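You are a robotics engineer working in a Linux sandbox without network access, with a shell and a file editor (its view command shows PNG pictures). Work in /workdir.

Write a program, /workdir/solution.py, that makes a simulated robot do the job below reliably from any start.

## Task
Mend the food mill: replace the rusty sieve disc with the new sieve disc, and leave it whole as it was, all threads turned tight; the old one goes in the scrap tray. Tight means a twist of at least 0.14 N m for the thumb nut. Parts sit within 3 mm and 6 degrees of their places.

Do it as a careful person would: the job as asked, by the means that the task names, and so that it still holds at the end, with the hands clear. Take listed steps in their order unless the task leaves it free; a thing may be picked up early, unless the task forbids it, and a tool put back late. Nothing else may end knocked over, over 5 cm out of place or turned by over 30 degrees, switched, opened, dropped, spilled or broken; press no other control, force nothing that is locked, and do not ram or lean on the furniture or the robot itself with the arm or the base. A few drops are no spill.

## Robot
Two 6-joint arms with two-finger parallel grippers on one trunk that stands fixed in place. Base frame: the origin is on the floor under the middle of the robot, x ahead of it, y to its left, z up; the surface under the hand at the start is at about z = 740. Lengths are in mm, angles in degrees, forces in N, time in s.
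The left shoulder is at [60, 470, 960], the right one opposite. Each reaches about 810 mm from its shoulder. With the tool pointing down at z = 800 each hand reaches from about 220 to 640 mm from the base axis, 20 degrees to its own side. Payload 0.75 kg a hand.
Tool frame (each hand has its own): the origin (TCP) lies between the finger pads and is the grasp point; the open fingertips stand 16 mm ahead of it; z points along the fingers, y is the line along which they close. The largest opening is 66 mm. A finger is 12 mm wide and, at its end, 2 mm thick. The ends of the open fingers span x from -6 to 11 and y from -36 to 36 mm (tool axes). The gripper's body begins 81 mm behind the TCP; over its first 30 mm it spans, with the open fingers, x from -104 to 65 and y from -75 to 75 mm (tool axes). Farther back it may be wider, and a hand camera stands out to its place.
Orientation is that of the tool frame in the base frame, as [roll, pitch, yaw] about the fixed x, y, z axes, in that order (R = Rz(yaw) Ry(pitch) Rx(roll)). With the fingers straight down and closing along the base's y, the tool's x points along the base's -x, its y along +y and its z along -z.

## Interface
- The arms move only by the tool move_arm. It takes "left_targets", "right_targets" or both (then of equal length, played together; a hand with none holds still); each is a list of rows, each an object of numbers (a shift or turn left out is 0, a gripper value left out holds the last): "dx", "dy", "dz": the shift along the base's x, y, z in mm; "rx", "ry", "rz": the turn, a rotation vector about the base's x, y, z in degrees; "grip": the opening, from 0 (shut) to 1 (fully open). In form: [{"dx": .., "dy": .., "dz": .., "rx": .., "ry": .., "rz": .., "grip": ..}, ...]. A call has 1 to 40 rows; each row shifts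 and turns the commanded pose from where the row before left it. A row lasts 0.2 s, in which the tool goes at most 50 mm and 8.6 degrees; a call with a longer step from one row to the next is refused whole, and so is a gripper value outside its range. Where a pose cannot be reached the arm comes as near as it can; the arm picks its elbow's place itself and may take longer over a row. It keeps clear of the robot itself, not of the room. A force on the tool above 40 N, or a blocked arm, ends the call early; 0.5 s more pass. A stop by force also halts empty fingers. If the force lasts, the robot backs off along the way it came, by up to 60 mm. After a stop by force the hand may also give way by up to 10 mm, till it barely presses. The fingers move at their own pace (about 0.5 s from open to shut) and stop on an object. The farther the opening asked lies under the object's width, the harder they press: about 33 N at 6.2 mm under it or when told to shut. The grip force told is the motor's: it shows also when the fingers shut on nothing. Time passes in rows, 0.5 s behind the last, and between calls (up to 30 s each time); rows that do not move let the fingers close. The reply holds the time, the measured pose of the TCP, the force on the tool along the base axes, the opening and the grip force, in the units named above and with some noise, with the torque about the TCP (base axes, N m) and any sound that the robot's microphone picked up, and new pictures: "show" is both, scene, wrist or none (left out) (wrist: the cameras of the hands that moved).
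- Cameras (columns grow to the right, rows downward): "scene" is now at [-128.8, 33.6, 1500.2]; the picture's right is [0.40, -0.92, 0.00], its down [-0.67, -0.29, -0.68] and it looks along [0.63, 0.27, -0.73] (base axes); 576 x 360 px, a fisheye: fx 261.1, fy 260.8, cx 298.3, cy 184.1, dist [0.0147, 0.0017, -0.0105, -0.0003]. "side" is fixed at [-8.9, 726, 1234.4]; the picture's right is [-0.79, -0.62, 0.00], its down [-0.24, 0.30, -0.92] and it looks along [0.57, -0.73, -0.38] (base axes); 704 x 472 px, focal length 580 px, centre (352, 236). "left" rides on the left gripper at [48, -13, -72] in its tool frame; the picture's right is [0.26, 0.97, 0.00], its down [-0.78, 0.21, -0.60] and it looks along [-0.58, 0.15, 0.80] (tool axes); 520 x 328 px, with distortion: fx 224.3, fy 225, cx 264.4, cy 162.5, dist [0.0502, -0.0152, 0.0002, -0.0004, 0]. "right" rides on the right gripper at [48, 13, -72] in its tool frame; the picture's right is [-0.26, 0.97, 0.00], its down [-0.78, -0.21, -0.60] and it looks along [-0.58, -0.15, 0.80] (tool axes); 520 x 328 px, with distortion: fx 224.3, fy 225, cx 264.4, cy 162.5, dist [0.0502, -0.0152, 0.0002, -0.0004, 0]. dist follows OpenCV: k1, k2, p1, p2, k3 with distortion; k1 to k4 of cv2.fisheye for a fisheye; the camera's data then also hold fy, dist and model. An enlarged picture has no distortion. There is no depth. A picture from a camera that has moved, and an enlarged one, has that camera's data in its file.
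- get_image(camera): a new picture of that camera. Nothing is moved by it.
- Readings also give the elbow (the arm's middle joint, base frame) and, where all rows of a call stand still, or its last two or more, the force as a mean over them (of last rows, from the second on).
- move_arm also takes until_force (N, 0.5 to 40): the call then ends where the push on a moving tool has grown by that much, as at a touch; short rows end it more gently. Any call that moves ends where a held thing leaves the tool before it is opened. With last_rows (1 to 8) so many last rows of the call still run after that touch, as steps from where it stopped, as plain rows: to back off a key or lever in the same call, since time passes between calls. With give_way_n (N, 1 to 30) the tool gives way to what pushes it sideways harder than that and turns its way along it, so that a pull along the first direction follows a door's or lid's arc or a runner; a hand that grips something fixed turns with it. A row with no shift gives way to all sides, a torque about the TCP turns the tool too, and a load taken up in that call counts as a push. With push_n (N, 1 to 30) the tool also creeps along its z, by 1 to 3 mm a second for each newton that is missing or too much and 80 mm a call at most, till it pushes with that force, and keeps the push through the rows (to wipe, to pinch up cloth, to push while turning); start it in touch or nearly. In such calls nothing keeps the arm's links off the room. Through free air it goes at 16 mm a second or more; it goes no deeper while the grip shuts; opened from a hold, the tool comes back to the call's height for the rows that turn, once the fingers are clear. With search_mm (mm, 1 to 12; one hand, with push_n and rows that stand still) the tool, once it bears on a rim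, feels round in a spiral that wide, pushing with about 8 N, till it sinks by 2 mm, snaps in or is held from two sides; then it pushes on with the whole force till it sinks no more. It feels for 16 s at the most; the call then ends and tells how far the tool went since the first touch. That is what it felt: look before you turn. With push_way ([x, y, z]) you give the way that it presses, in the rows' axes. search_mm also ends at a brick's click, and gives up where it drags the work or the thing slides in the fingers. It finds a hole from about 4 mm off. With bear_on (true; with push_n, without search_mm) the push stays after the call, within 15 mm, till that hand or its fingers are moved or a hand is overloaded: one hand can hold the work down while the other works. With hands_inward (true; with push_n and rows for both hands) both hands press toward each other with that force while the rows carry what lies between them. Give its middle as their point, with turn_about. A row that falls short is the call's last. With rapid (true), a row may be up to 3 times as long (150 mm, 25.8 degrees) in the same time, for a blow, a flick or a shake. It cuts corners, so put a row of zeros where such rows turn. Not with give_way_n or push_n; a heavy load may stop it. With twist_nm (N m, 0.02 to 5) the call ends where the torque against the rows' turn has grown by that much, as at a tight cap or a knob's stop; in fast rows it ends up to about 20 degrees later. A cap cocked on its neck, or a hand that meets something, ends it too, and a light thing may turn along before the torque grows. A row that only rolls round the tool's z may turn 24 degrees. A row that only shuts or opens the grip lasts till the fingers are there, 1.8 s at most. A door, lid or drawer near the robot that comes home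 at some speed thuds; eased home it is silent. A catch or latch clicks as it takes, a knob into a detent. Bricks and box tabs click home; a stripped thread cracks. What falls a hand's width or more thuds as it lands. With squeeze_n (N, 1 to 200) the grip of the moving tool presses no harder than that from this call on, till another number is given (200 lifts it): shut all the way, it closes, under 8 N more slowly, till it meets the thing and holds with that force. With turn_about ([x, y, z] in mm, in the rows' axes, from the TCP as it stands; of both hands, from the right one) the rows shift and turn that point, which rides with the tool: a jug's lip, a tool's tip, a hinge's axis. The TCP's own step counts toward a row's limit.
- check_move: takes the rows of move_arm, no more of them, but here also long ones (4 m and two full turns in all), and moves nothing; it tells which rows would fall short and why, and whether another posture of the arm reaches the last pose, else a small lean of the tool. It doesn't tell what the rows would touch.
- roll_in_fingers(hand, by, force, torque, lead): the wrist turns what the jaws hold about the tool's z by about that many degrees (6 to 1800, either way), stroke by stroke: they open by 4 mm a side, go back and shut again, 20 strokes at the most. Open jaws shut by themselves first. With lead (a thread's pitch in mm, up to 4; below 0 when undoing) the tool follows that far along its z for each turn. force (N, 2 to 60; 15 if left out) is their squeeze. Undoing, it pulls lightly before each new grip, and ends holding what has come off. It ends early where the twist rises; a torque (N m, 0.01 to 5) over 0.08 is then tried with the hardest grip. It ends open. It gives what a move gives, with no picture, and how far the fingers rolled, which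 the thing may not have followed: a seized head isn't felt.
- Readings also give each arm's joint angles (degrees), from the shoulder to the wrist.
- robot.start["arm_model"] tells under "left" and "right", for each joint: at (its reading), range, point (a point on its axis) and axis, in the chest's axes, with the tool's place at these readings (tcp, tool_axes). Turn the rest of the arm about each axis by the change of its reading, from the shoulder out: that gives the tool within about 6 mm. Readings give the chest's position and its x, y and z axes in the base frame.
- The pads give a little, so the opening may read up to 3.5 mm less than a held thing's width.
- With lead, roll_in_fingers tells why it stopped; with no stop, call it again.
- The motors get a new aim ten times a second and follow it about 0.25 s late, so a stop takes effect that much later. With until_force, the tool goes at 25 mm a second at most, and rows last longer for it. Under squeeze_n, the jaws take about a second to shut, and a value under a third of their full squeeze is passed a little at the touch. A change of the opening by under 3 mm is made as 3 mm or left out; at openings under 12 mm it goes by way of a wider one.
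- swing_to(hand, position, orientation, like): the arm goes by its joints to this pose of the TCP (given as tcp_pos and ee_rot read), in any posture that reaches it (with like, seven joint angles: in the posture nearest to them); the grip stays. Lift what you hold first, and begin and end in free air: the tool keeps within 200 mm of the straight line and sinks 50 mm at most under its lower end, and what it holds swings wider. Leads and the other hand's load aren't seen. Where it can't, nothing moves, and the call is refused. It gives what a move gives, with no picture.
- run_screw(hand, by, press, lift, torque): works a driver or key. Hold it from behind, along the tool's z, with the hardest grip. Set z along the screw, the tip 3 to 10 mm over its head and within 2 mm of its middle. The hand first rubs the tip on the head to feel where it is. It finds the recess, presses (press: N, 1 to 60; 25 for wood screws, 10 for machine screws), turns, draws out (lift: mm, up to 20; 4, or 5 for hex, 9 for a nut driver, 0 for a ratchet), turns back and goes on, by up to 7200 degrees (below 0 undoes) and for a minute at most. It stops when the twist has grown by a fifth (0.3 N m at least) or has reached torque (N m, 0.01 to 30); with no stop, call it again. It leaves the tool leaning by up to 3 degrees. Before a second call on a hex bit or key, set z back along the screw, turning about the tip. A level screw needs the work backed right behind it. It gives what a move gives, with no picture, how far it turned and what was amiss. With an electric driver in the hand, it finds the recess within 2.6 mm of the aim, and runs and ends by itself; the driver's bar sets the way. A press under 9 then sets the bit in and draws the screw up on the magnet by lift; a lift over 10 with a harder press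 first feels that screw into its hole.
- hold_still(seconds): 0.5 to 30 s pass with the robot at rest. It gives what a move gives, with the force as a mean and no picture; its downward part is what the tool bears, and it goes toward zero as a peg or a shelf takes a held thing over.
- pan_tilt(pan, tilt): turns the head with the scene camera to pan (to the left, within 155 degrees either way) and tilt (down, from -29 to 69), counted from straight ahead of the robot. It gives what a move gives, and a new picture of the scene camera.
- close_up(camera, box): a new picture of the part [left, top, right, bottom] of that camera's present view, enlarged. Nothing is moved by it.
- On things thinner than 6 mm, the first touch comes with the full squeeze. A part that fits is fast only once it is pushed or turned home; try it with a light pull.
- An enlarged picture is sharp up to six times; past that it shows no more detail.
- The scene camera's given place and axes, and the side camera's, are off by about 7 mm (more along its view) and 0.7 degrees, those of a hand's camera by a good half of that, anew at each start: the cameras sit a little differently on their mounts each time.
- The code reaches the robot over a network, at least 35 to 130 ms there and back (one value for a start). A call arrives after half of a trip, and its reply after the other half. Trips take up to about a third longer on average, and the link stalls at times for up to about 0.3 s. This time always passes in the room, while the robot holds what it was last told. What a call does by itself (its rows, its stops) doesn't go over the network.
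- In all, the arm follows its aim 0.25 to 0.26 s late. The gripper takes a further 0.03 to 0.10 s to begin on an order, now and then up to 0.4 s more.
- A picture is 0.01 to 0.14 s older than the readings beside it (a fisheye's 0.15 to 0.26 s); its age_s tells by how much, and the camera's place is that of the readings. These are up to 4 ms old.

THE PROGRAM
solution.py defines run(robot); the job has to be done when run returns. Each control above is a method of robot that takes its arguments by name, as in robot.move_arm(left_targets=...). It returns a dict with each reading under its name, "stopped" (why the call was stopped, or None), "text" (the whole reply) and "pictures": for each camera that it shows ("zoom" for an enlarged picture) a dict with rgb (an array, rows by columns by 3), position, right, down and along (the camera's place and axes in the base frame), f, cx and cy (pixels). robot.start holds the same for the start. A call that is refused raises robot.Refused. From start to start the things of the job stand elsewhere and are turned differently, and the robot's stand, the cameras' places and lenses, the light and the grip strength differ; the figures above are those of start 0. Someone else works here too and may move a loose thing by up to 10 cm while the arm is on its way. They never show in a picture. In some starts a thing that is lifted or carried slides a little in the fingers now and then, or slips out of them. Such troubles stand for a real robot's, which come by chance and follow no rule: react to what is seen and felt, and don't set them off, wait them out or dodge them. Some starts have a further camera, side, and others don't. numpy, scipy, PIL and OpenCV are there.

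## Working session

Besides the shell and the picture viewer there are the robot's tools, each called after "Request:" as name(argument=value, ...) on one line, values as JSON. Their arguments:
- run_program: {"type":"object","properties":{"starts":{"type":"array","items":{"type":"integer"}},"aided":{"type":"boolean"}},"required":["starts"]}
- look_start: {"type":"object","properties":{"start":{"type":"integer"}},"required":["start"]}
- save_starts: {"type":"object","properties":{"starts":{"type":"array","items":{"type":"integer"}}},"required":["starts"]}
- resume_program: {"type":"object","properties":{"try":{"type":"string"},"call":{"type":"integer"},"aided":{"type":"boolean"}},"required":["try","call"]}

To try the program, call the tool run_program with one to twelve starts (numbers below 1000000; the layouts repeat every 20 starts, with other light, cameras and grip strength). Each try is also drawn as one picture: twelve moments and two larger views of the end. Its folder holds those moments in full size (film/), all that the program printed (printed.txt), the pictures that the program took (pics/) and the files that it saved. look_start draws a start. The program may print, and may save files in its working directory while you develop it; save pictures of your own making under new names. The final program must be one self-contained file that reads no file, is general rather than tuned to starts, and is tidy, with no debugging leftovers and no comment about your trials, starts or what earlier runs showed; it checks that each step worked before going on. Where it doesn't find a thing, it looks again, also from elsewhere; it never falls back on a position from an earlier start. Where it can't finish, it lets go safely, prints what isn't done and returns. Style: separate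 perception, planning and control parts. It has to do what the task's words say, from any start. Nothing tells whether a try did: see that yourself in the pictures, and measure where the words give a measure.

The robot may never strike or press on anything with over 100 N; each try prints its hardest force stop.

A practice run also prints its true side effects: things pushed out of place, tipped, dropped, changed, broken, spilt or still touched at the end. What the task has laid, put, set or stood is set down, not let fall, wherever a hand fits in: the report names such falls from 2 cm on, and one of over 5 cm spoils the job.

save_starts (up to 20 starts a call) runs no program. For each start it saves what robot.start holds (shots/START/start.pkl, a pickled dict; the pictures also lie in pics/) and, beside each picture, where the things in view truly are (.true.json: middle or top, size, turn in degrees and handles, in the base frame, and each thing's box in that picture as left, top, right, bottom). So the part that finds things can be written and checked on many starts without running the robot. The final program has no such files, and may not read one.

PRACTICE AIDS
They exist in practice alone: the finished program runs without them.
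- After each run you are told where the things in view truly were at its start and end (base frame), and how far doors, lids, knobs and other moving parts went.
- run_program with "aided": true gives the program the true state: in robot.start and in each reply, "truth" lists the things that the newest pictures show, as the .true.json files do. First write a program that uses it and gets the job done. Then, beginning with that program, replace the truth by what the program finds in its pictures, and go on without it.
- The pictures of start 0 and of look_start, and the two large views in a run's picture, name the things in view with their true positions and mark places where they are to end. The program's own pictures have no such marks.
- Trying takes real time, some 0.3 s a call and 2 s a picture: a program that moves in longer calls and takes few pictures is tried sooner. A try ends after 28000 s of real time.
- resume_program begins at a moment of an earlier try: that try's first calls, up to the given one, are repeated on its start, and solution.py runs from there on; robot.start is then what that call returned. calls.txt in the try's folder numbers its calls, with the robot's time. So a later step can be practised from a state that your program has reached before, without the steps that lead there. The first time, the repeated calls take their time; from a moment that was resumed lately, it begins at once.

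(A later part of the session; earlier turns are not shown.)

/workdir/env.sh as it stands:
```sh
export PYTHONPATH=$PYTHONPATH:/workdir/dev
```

```bash
cd /workdir && cat dev/hdr.py dev/exp1.py dev/load.py dev/showv.py dev/layouts.py dev/cal_s0.py
```

```text
import pickle
from PIL import Image
np.set_printoptions(precision=2,suppress=True,linewidth=200)
LOG=open('log.txt','w')
def P(*a): print(*a,file=LOG,flush=True)
SAVED=[]
def keep(v,tag):
    d=dict(v.__dict__); d['tag']=tag; SAVED.append(d); pickle.dump(SAVED,open('views.pkl','wb')); return v
def setcal(arms):
    for s,a in arms.items():
        e,m,b=CAL[s]; a.chain.errors=np.array(e); a.chain.read_mount=pose(np.array(m)[:3,3],Rotation.from_matrix(np.array(m)[:3,:3]).as_matrix()); a.chain.camera_bias=np.array(b)
def T_(reply):
    for t in reply.get('truth') or []: P('    T',t)
def truth(robot,names=('nut','crank','bowl'),cam='side'):
    out={}
    for t in robot.get_image(camera=cam).get('truth') or []:
        out[t['name']]=t
        if any(n in t['name'] for n in names): P('    T',t['name'],t.get('centre'),t.get('yaw'),t.get('tilt'))
    return out
def roll(R,by,**opt):
    n=int(abs(by)/8)+1; rows=[]; a=R.aim.copy()
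    for i in range(1,n+1): rows+=R.rows_to(a+np.array([0,0,0,0,0,by*i/n]))
    return R.send(rows,**opt)
def nudge(R,shift):
    q=R.chain.read_joints(shifted(R.chain.read_pose(R.aim),shift),R.aim); return R.send(R.rows_to(q)+[{}]*2)
def resumed(robot,s=0):
    base=pickle.load(open('/workdir/shots/%d/start.pkl'%s,'rb'))
    P([k for k in robot.start])
    r=robot.hold_still(seconds=.5)
    st=dict(base); st.update({k:v for k,v in r.items() if k not in('pictures','chest position','chest axes')}); robot.start=st
    arms={s:Arm(robot,s) for s in('right','left')}; setcal(arms)
    for a in arms.values(): a.aim=a.aim_for(a.q)
    return arms
def looking(arm, point, azimuth, elevation, distance):
    out=[]
    d=heading(azimuth)*np.cos(np.radians(elevation))-UP*np.sin(np.radians(elevation))
    for r in range(-180,180,10):
        Rm=hand_axes(azimuth,90-elevation,r)@turn((-14,0,0))
        T=pose(np.array(point)-d*distance,Rm)@inverse(arm.chain.mount()); q=arm.chain.posture(T)
        if arm.chain.room(q)>5: out.append((lean_of(T@np.diag([1,-1,-1,1.])),T,q))
    return sorted(out,key=lambda o:o[0])
def survey(R,c,margin,tag,specs,zmin):
    for az,el,dist in specs:
        o=[x for x in looking(R,c,az,el,dist) if x[1][2,3]>zmin]
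        if not o: P('no',az,el); continue
        R.follow(R.sweep(o[0][2])); keep(R.look([np.array(c)],margin),tag)
def lower(R,T,above=6):
    """guarded set-down"""
    R.slide(raised(T,above),10,across=1.5,height=2,angle=1.5)
    for i in range(12):
        nudge(R,-2*UP) if i>0 else R.send(R.rows_to(R.aim_for(R.q,np.sign(R.line(raised(R.tool,-5),9)[-1]-R.q)*[0,1,1,0,1,0])))
        P('    low',R.tool[2,3]-T[2,3],R.force)
        if R.force[2]>4.5: break
    R.follow([R.q],free=False)

import pickle
from PIL import Image
np.set_printoptions(precision=2,suppress=True,linewidth=200)
LOG=open('log.txt','w')
def P(*a): print(*a,file=LOG,flush=True)
def looking(arm, point, azimuth, elevation, distance, rolls=range(-180,180,10), offset=(0,-14)):
    """tool poses whose camera looks at the point"""
    out=[]
    d=heading(azimuth)*np.cos(np.radians(elevation))-UP*np.sin(np.radians(elevation))
    for roll in rolls:
        R=hand_axes(azimuth,90-elevation,roll)@turn((-offset[1]*-1,0,0))
        cam=pose(np.array(point)-d*distance,R)
        T=cam@inverse(arm.mount); q=arm.chain.posture(T)
        if arm.chain.room(q)>8: out.append((lean_of(T@np.diag([1,-1,-1,1.])),T,q))
    return sorted(out,key=lambda o:o[0])
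def cal_poses(side):
    sg=1 if side=='left' else -1
    az=-sg*40
    out=[]
    for x,y,z,a,t,r in [(330,380,1000,0,0,0),(400,430,930,-60,20,-70),(300,330,920,60,22,110),(430,300,1040,0,25,130),
                      (380,200,1000,40,25,100),(300,160,1060,-100,15,-10),(400,80,1010,20,15,0),(330,30,1000,0,25,-130),
                      (420,150,1060,-50,25,-160),(400,280,950,-100,28,-130),(440,380,960,0,25,140),(290,250,1080,170,20,-170)]:
        out.append(pose((x,sg*y,z),hand_axes(az-sg*a,t,-sg*r)))
    return out
def run(robot):
    arms={s:Arm(robot,s) for s in('right','left')}
    views=[]
    L,R=arms['left'],arms['right']
    for a,sg in((L,1),(R,-1)):
        a.take(L.reply)
        a.follow(a.sweep(a.chain.posture(pose((300,sg*450,1050),hand_axes(0,0)))))
    for a,sg in((L,1),(R,-1)):
        for T in cal_poses(a.side):
            q=a.chain.posture(T); P(a.side,q,a.chain.room(q))
            if a.chain.room(q)<3: continue
            a.follow(a.sweep(q)); P('   err',difference(a.tool,T)); a.relax(); views.append(a.look())
        a.follow(a.sweep(a.chain.posture(pose((300,sg*450,1050),hand_axes(0,0)))))
    e=calibrate({s:a.chain for s,a in arms.items()},views)
    P('cal',e,R.chain.errors,L.chain.errors)
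    P([k for k in robot.get_image(camera='right')])
    # tracking test
    T=pose((400,-330,880),hand_axes(40,22))
    R.follow(R.sweep(R.chain.posture(T)))
    rng=np.random.default_rng(0)
    for k in range(14):
        if k: T=shifted(T,rng.normal(size=3)*(1 if k<6 else 5) if k<10 else np.array([0,0,60*(-1)**k]))
        for i in range(8):
            R.follow(R.line(T,10)); e=difference(R.tool,T); P(k,i,e)
            if np.linalg.norm(e[:3])<.3 and np.linalg.norm(e[3:])<.25: break
        R.relax(); P('  relaxed',difference(R.tool,T))
    mv=[]
    R.slide(pose((400,-300,1030),hand_axes(40,22)),within=5)
    c=np.array([467,-83,850.])
    for az,el,dist in [(40,50,300),(0,55,290),(-30,65,280),(80,50,300),(110,62,280),(40,70,270),(40,85,260),(70,35,330),(15,35,330)]:
        o=looking(R,c,az,el,dist)
        if not o: P('no',az,el); continue
        _,T,q=o[0]; P(az,el,T[:3,3],q)
        if T[2,3]<935: continue
        R.follow(R.sweep(q)); R.relax()
        mv.append(R.look([c+[0,0,-20]],110)); mv.append(R.look([c+[0,0,25]],45))
    pickle.dump(([v.__dict__ for v in views],[v.__dict__ for v in mv],{s:a.chain.errors for s,a in arms.items()}),open('views.pkl','wb'))
import pickle,glob,time
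for f in sorted(glob.glob('/workdir/src/*.py')): exec(open(f).read())
from PIL import Image
np.set_printoptions(precision=2,suppress=True,linewidth=200)
def mkview(d):
    v=View.__new__(View); v.__dict__.update(d); return v
def start(s): return pickle.load(open(f'/workdir/shots/{s%20}/start.pkl','rb'))
def sheet(ims,cols,name='/tmp/m.png'):
    h=max(i.shape[0] for i in ims); w=max(i.shape[1] for i in ims)
    ims=[cv2.copyMakeBorder(i,0,h-i.shape[0],0,w-i.shape[1],0) for i in ims]
    while len(ims)%cols: ims.append(ims[0]*0)
    Image.fromarray(np.vstack([np.hstack(ims[i:i+cols]) for i in range(0,len(ims),cols)])).save(name)
def views(run): return [mkview(d) for d in pickle.load(open(f'/workdir/runs/{run}/views.pkl','rb'))]
def onplane(v,px,z):
    r=v.pose[:3,:3]@np.r_[(np.array(px)-v.centre)/v.focal,1]; return v.eye+r*(z-v.eye[2])/r[2]
import sys
from load import *
vs=[mkview(d) for d in pickle.load(open(f'/workdir/runs/{sys.argv[1]}/views.pkl','rb'))]
sel=eval('vs['+sys.argv[2]+']') if len(sys.argv)>2 else vs
ims=[]
for v in sel:
    im=v.rgb.copy(); cv2.putText(im,'%d %s'%(vs.index(v),v.tag),(4,16),0,0.55,(255,255,0),2); ims.append(im)
sheet(ims,3); print(len(vs))
from load import *
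import json
def things(s):
    T={}
    for f in glob.glob(f'/workdir/shots/{s%20}/pics/*.true.json'):
        for t in json.load(open(f))['things']:
            T.setdefault(t['name'],{}).update(t)
    return T
if __name__=='__main__':
  for s in range(20):
    T=things(s); c=np.array(T['mill bridge']['centre'][:2]); d=np.array(T['sieve disc']['centre'][:2]) if 'sieve disc' in T else np.zeros(2)
    st=start(s); R=Chain(st,'right').shoulder; L=Chain(st,'left').shoulder
    tr=T.get('scrap tray',{}); tr=np.array((tr.get('top') or tr.get('centre') or [0,0])[:2])
    print(s,c,'yaw',T['mill bridge']['yaw'],'rR %.0f rL %.0f'%(np.linalg.norm(c-R[:2]),np.linalg.norm(c-L[:2])),'disc',d,'%.0f'%np.linalg.norm(d-R[:2]),'tray',tr,'%.0f'%np.linalg.norm(tr-L[:2]),'leaf',T.get('leaflet',{}).get('centre'),T.get('leaflet',{}).get('yaw'),R)
CAL={'right': ([-0.0, -0.3683, -0.2225, 1.6074, 0.2551, -1.9753, 0.0, -0.0, 0.8026, 0.0511, 0.568, 2.0494, 3.7747, -3.0443, -0.2844, -0.0421, -0.0831], [[-0.256907, -0.775395, -0.576855, 48.321307], [0.966436, -0.206152, -0.153305, 12.824022], [-4.8e-05, -0.596879, 0.802331, -72.586691], [0.0, 0.0, 0.0, 1.0]], [0.29, 0.712, 0.502]), 'left': ([-0.0645, -0.3632, -0.1523, -1.2063, 2.0706, 0.9842, -1.2409, 0.7121, -0.037, 0.1948, 0.4348, 2.8217, -1.6393, 0.7499, 0.4229, -0.0782, -0.1025], [[0.255118, -0.775732, -0.577196, 48.321918], [0.96691, 0.204636, 0.152346, -12.799177], [-6.5e-05, -0.596963, 0.802269, -72.325825], [0.0, 0.0, 0.0, 1.0]], [-0.247, 0.846, 0.249])}
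```

```bash
cd /workdir && . env.sh && cat dev/exp8.py dev/exp9.py dev/exp10.py dev/exp11.py && python3 dev/layouts.py && cat shots/0/pics/*scene.true.json | head -c 3000
```

```text
def run(robot):
    arms={s:Arm(robot,s) for s in('right','left')}; setcal(arms)
    L,R=arms['left'],arms['right']
    for a,sg in ((L,1),(R,-1)): a.swing(a.chain.posture(pose((300,sg*430,1050),hand_axes(0,0))))
    c=np.array([464.2,-78.7,0])
    T=pose(c+905*UP,hand_axes(40,0,140))
    R.follow(R.sweep(R.chain.posture(raised(T,45)))); P(R.q)
    R.grip(42)
    R.slide(raised(T,20),8); P(R.slide(T,8),R.error(T))
    for k in range(11):
        R.grip(0,30 if k==0 else 12); P(k,'grip',R.opening,R.error(T),R.force,R.torque)
        if k==0:
            for i in range(14):
                nudge(R,-2*UP); P('   press',i,R.tool[:3,3],R.force,R.torque,R.q-R.aim)
                if R.force[2]>10: break
            for i in range(8):
                roll(R,-5); P('    ',R.tool[:3,3],R.q[5]-R.aim[5],R.force,R.torque,R.opening, R.reply.get('sound'))
            R.follow([R.q],free=False); truth(robot)
            roll(R,-240)
        else:
            for i in range(2):
                roll(R,-140); P('    ',R.tool[:3,3],R.q[5]-R.aim[5],R.force,R.torque,R.opening, R.reply.get('sound'))
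        keep(R.look([c+895*UP],45),'stroke %d'%k)
        R.grip(42); t=truth(robot)['thumb nut']['centre']; roll(R,280)
        T=pose((t[0]-2.8,t[1]+4.3,t[2]+11),T[:3,:3]); P('  back',R.error(T)); R.settle(T)
    R.grip(0,12)
    R.follow(R.line(raised(R.tool,20),3)); R.take(robot.hold_still(seconds=2)); P(R.force); truth(robot)
    keep(R.look(),'held');keep(R.look([R.tool[:3,3]],35),'held')
def run(robot):
    arms=resumed(robot); L,R=arms['left'],arms['right']
    R.follow(R.line(raised(R.tool,15),10))
    R.swing(R.chain.posture(pose((330,-250,960),hand_axes(40,0))))
    T=pose((300,-230,759.5),hand_axes(40,0))
    R.follow(R.line(raised(T,30),30)); lower(R,T); keep(R.look([R.tool[:3,3]],35),'nut down')
    R.grip(44); keep(R.look([R.tool[:3,3]],35),'nut open'); R.follow(R.line(raised(T,200),30))
    t=truth(robot); c=np.array(t['mill bridge']['centre'])+[-2.8,4.5,0]; c[2]=0
    R.grip(66)
    survey(R,c+885*UP,40,'no nut',[(40,35,200),(40,60,180),(0,45,200),(90,45,200)],935)
    T=pose(c+891*UP,hand_axes(40,24))
    R.follow(R.sweep(R.chain.posture(raised(T,60)))); R.grip(38); R.slide(raised(T,20),10); R.slide(T,8)
    keep(R.look([c+880*UP],50),'at crank'); R.grip(0,20); P('crank',R.opening,R.error(T)); keep(R.look([c+880*UP],50),'grip crank')
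    for h in (10,20,30,45,60):
        R.follow(R.line(raised(T,h),5),free=False); P(h,R.error(raised(T,h)),R.force); 
        if h in (20,45): keep(R.look([c+(875+h)*UP],50),'lift crank'); truth(robot)
    T=pose((400,-260,740+26),hand_axes(40,24))
    R.follow(R.line(raised(T,200),30)); R.follow(R.line(raised(T,30),30)); lower(R,T); keep(R.look([R.tool[:3,3]],50),'crank down')
    R.grip(40); keep(R.look([R.tool[:3,3]],50),'crank open'); R.follow(R.line(raised(T,200),30)); R.grip(66); truth(robot)
    survey(R,c+870*UP,35,'no crank',[(40,35,200),(40,60,180),(0,45,200),(90,45,200)],935)
def run(robot):
    arms=resumed(robot); L,R=arms['left'],arms['right']
    c=np.array([462.2,-92.4,0])
    R.swing(R.chain.posture(pose((400,-200,1000),hand_axes(40,24))))
    ALL=('bowl','bridge','paddle','disc')
    def take(name,zg,opening,foot,az,spot,wide,tilt=24):
        T=pose(c+zg*UP,hand_axes(az,tilt)); top=903+12-foot
        R.follow(R.sweep(R.chain.posture(raised(T,max(top,945-zg))))); R.grip(opening); R.slide(raised(T,25),10); R.slide(T,8)
        keep(R.look([c+(zg-15)*UP],wide),'at '+name); R.grip(0,20); P(name,R.opening,R.error(T)); keep(R.look([c+(zg-15)*UP],wide),'grip '+name)
        n=int(top/20)+1
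        for h in np.arange(1,n+1)*top/n:
            R.follow(R.line(raised(T,h),5),free=False); P(h,R.error(raised(T,h)),R.force)
        keep(R.look([c+(zg+top-15)*UP],wide),'lift '+name); keep(R.look(),'lift '+name); truth(robot,ALL)
        T2=pose((*spot,740+zg-foot),hand_axes(az,tilt))
        R.follow(R.line(raised(T2,T[2,3]+top-T2[2,3]),30)); R.follow(R.line(raised(T2,30),30)); lower(R,T2); keep(R.look([R.tool[:3,3]-15*UP],wide),name+' down')
        R.grip(opening+4); keep(R.look([R.tool[:3,3]-15*UP],wide),name+' open'); R.follow(R.line(raised(T2,980-T2[2,3]),30)); R.grip(66); truth(robot,ALL)
    take('bridge',858,46,832,40,(330,-400),100)
    survey(R,c+830*UP,70,'no bridge',[(40,45,240),(40,70,220),(0,55,240),(90,55,240)],935)
    take('paddle',866,32,777,40,(530,-220),70)
    survey(R,c+810*UP,70,'no paddle',[(40,50,260),(40,75,240),(0,60,260),(90,60,260)],935)
    survey(R,[330,-400,750],110,'bridge',[(0,40,260),(40,75,240),(60,35,260)],850)
    survey(R,[530,-220,780],60,'paddle',[(20,35,220),(40,75,200),(70,30,220),(0,20,220)],860)
    survey(R,[531,-338,750],60,'disc',[(20,30,220),(20,75,200),(70,40,220)],850)
    survey(R,[402,-285,755],50,'crank',[(20,35,200),(20,75,180),(90,40,200)],850)
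    survey(R,[298,-231,748],25,'nut',[(20,35,200),(20,75,180)],850)
    R.follow(R.sweep(R.chain.posture(pose((400,-200,1000),hand_axes(40,24)))))
def run(robot):
    arms=resumed(robot); L,R=arms['left'],arms['right']
    c=np.array([461.8,-93.0,0])
    R.swing(R.chain.posture(pose((400,-200,1000),hand_axes(40,24))))
    ALL=('bowl','bridge','paddle','disc','crank','nut')
    def G(xy,z,az=40,tilt=24): return pose((xy[0],xy[1],z),hand_axes(az,tilt))@pose((0,0,-10))
    def goto(T,high=1000):
        R.follow(R.line(raised(R.tool,high-R.tool[2,3]),30)); R.follow(R.line(raised(T,high-T[2,3]),30))
    def put(name,xy,zt,zseat,foot,opening,wide,az=40):
        T=G(xy,zt,az); goto(raised(T,0),max(T[2,3]+10,960)); R.grip(opening); R.slide(raised(T,25),20); R.slide(T,8)
        R.grip(0,20); P(name,R.opening,R.error(T)); keep(R.look([R.tool[:3,3]-20*UP],wide),'grip '+name)
        T=G(c,zseat,az); top=903+8-foot
        goto(T,T[2,3]+top+8); R.focus=carry(inverse(T),c+foot*UP); P(R.slide(raised(T,top),5),R.error(raised(T,top)))
        keep(R.look([c+905*UP],wide),'over '+name)
        for h in np.r_[top-18:6:-20]:
            R.follow(R.line(raised(T,h),4),free=False); P('  ',h,R.error(raised(T,h)),R.force)
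        lower(R,T,5); R.focus=np.zeros(3); R.grip(opening); keep(R.look([R.tool[:3,3]-20*UP],wide),'seated '+name)
        R.follow(R.line(raised(T,935-T[2,3]),8)); truth(robot,ALL)
    T=G(c,794); goto(T,960); R.grip(34); R.slide(raised(T,60),15); keep(R.look([c+800*UP],60),'near disc');R.slide(raised(T,20),8); R.slide(T,5); P(R.force)
    keep(R.look([c+790*UP],60),'at disc'); R.grip(0,20); P('disc',R.opening,R.error(T)); keep(R.look([c+790*UP],60),'grip disc')
    for h in range(20,150,20):
        R.follow(R.line(raised(T,h),5),free=False); P(h,R.error(raised(T,h)),R.force)
    keep(R.look(),'lift disc'); truth(robot,ALL)
    T=G((300,-110),761,20); goto(T,955); R.follow(R.line(raised(T,30),30)); lower(R,T); R.grip(40); keep(R.look(),'old down'); truth(robot,ALL)
    put('disc',(532.8,-336.9),761,794,773,36,60)
    put('paddle',(530.7,-220.4),820,857,799,34,60)
    put('bridge',(330.6,-399.2),756,848,832,46,100)
    put('crank',(405,-256.3),755,880,865,38,60)
    T=pose((298.3,-231.5,759.5),hand_axes(40,0)); goto(T,950); R.grip(44); R.slide(raised(T,25),20); R.slide(T,8); R.grip(0,15)
    keep(R.look([R.tool[:3,3]-10*UP],35),'grip nut')
    T=pose(c+(903+8+19.5)*UP,hand_axes(40,0,-140)); goto(pose(c,hand_axes(40,0)),945); R.follow(R.sweep(R.chain.posture(T))); R.settle(T); keep(R.look([c+905*UP],35),'over nut'); truth(robot,ALL)
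0 [467. -83.] yaw -48.0 rR 561 rL 687 disc [ 534. -342.] 491 tray [525. 295.] 497 leaf None None [  60.19 -469.98  959.9 ]
1 [353. -33.] yaw -121.0 rR 526 rL 582 disc [ 454. -295.] 431 tray [475. 295.] 450 leaf [735.0, -155.0, 873.0] -83.0 [  59.9 -470.1  960. ]
2 [ 398. -133.] yaw -128.0 rR 477 rL 691 disc [ 538. -382.] 486 tray [525. 245.] 517 leaf None None [  60.29 -470.08  959.9 ]
3 [ 368. -135.] yaw -116.0 rR 455 rL 679 disc [ 369. -344.] 334 tray [525. 195.] 540 leaf [687.0, -173.0, 873.0] -91.0 [  60.  -469.9  960. ]
4 [381. -43.] yaw -65.0 rR 534 rL 605 disc [ 476. -279.] 458 tray [425. 295.] 405 leaf None None [  60.19 -469.98  960.1 ]
5 [ 440. -103.] yaw -83.0 rR 528 rL 688 disc [ 463. -291.] 441 tray [575. 245.] 562 leaf None None [  60.49 -469.98  960.  ]
6 [ 373. -145.] yaw -61.0 rR 451 rL 690 disc [ 320. -451.] 261 tray [425. 195.] 457 leaf None None [  60.1 -470.1  960. ]
7 [ 367. -136.] yaw -103.0 rR 454 rL 679 disc [ 393. -417.] 337 tray [425. 195.] 457 leaf [690.0, -67.0, 873.0] -90.0 [  60.  -470.   959.9]
8 [ 368. -158.] yaw -82.0 rR 438 rL 700 disc [ 295. -369.] 255 tray [475. 195.] 498 leaf None None [  60.29 -469.68  959.9 ]
9 [408.   9.] yaw -91.0 rR 592 rL 578 disc [ 423. -216.] 443 tray [425. 295.] 405 leaf [664.0, 68.0, 873.0] -85.0 [  60.  -469.9  959.9]
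10 [ 386. -128.] yaw -130.0 rR 472 rL 681 disc [ 506. -428.] 448 tray [525. 195.] 540 leaf None None [  60.  -470.   959.7]
11 [ 385. -110.] yaw -41.0 rR 485 rL 665 disc [ 502. -418.] 445 tray [525. 195.] 540 leaf None None [  60.1 -470.   959.9]
12 [ 349. -134.] yaw -76.0 rR 443 rL 669 disc [ 408. -370.] 362 tray [425. 195.] 457 leaf [659.0, -172.0, 873.0] -88.0 [  60.  -470.1  960. ]
13 [ 415. -105.] yaw -93.0 rR 509 rL 676 disc [ 334. -361.] 295 tray [425. 195.] 457 leaf [676.0, -83.0, 873.0] -88.0 [  60.1 -470.2  960. ]
14 [422. -80.] yaw -104.0 rR 532 rL 658 disc [ 412. -328.] 379 tray [475. 245.] 472 leaf [714.0, -39.0, 873.0] -99.0 [  60.2 -470.1  959.7]
15 [ 362. -154.] yaw -88.0 rR 437 rL 693 disc [ 301. -399.] 251 tray [475. 195.] 498 leaf [628.0, -137.0, 873.0] -94.0 [  60.1 -470.   959.9]
16 [ 403. -185.] yaw -80.0 rR 446 rL 740 disc [ 348. -442.] 289 tray [475. 195.] 498 leaf [713.0, -160.0, 873.0] -101.0 [  59.9 -469.9  960. ]
17 [ 382. -116.] yaw -38.0 rR 479 rL 669 disc [ 463. -353.] 420 tray [475. 245.] 472 leaf None None [  59.9 -470.   960.2]
18 [ 361. -128.] yaw -116.0 rR 456 rL 669 disc [ 408. -456.] 348 tray [475. 195.] 498 leaf [718.0, -69.0, 873.0] -86.0 [  59.9 -470.1  959.9]
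19 [424. -81.] yaw -103.0 rR 533 rL 660 disc [ 334. -311.] 317 tray [475. 295.] 450 leaf [714.0, -151.0, 873.0] -83.0 [  60.1 -470.1  959.9]
{"time_s": 0.0, "things": [{"name": "food mill bowl", "centre": [439.0, -46.0, 821.0], "size": [297.0, 184.0, 163.0], "yaw": -48.0, "tilt": 0, "foot_top_z": [740.0, 903.0], "box": [350, 189, 427, 243]}, {"name": "sieve disc", "centre": [534.0, -342.0, 753.0], "size": [107.0, 107.0, 26.0], "yaw": 177.0, "tilt": 0, "foot_top_z": [740.0, 766.0], "box": [445, 217, 471, 242]}, {"name": "mill paddle", "centre": [475.0, -92.0, 821.0], "size": [77.0, 89.0, 88.0], "yaw": -48.0, "tilt": 0, "foot_top_z": [777.0, 865.0], "box": [386, 204, 410, 229]}, {"name": "mill bridge", "centre": [467.0, -83.0, 843.0], "size": [202.0, 32.0, 22.0], "yaw": -48.0, "tilt": 0, "foot_top_z": [832.0, 854.0], "box": [376, 197, 424, 220]}, {"name": "mill crank", "centre": [468.0, -112.0, 883.0], "size": [80.0, 24.0, 38.0], "yaw": -88.0, "tilt": 3, "foot_top_z": [862.0, 904.0], "box": [403, 198, 426, 210]}, {"name": "thumb nut", "centre": [467.0, -83.0, 894.0], "size": [30.0, 30.0, 16.0], "yaw": -48.0, "tilt": 0, "foot_top_z": [886.0, 902.0], "box": [404, 191, 414, 201]}, {"name": "rusty sieve disc", "centre": [467.0, -83.0, 786.0], "size": [107.0, 107.0, 26.0], "yaw": -48.0, "tilt": 0, "foot_top_z": [773.0, 799.0], "box": [385, 206, 412, 230]}, {"name": "scrap tray", "top": [525.0, 295.0, 744.0], "size": [142.0, 142.0], "yaw": -90.0}]}
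```

View /workdir/start0/pics/000_side.png

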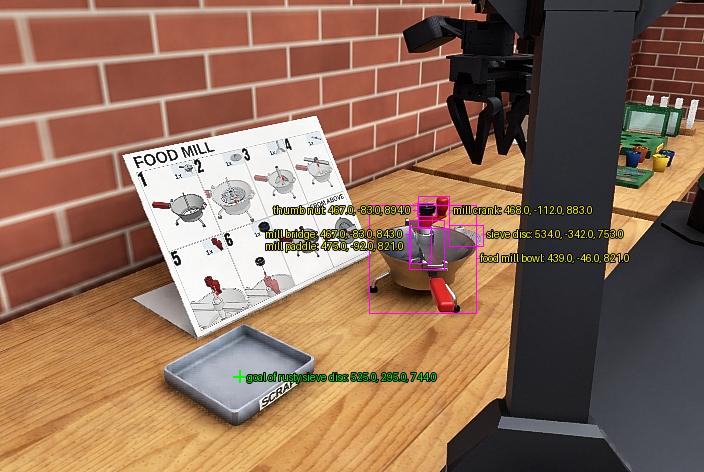

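View /workdir/start0/pics/000_scene.png

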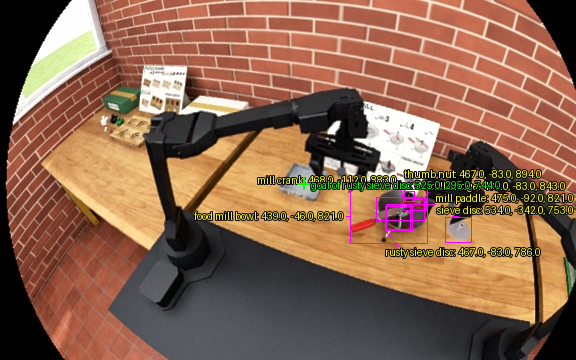

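```bash
cd /workdir && . env.sh && python3 dev/showv.py 016_start0 && cp /tmp/m.png /tmp/m16.png && python3 dev/showv.py 015_start0 && cp /tmp/m.png /tmp/m15.png && python3 dev/showv.py 017_start0 && cp /tmp/m.png /tmp/m17.png
```

```text
25
16
19
```

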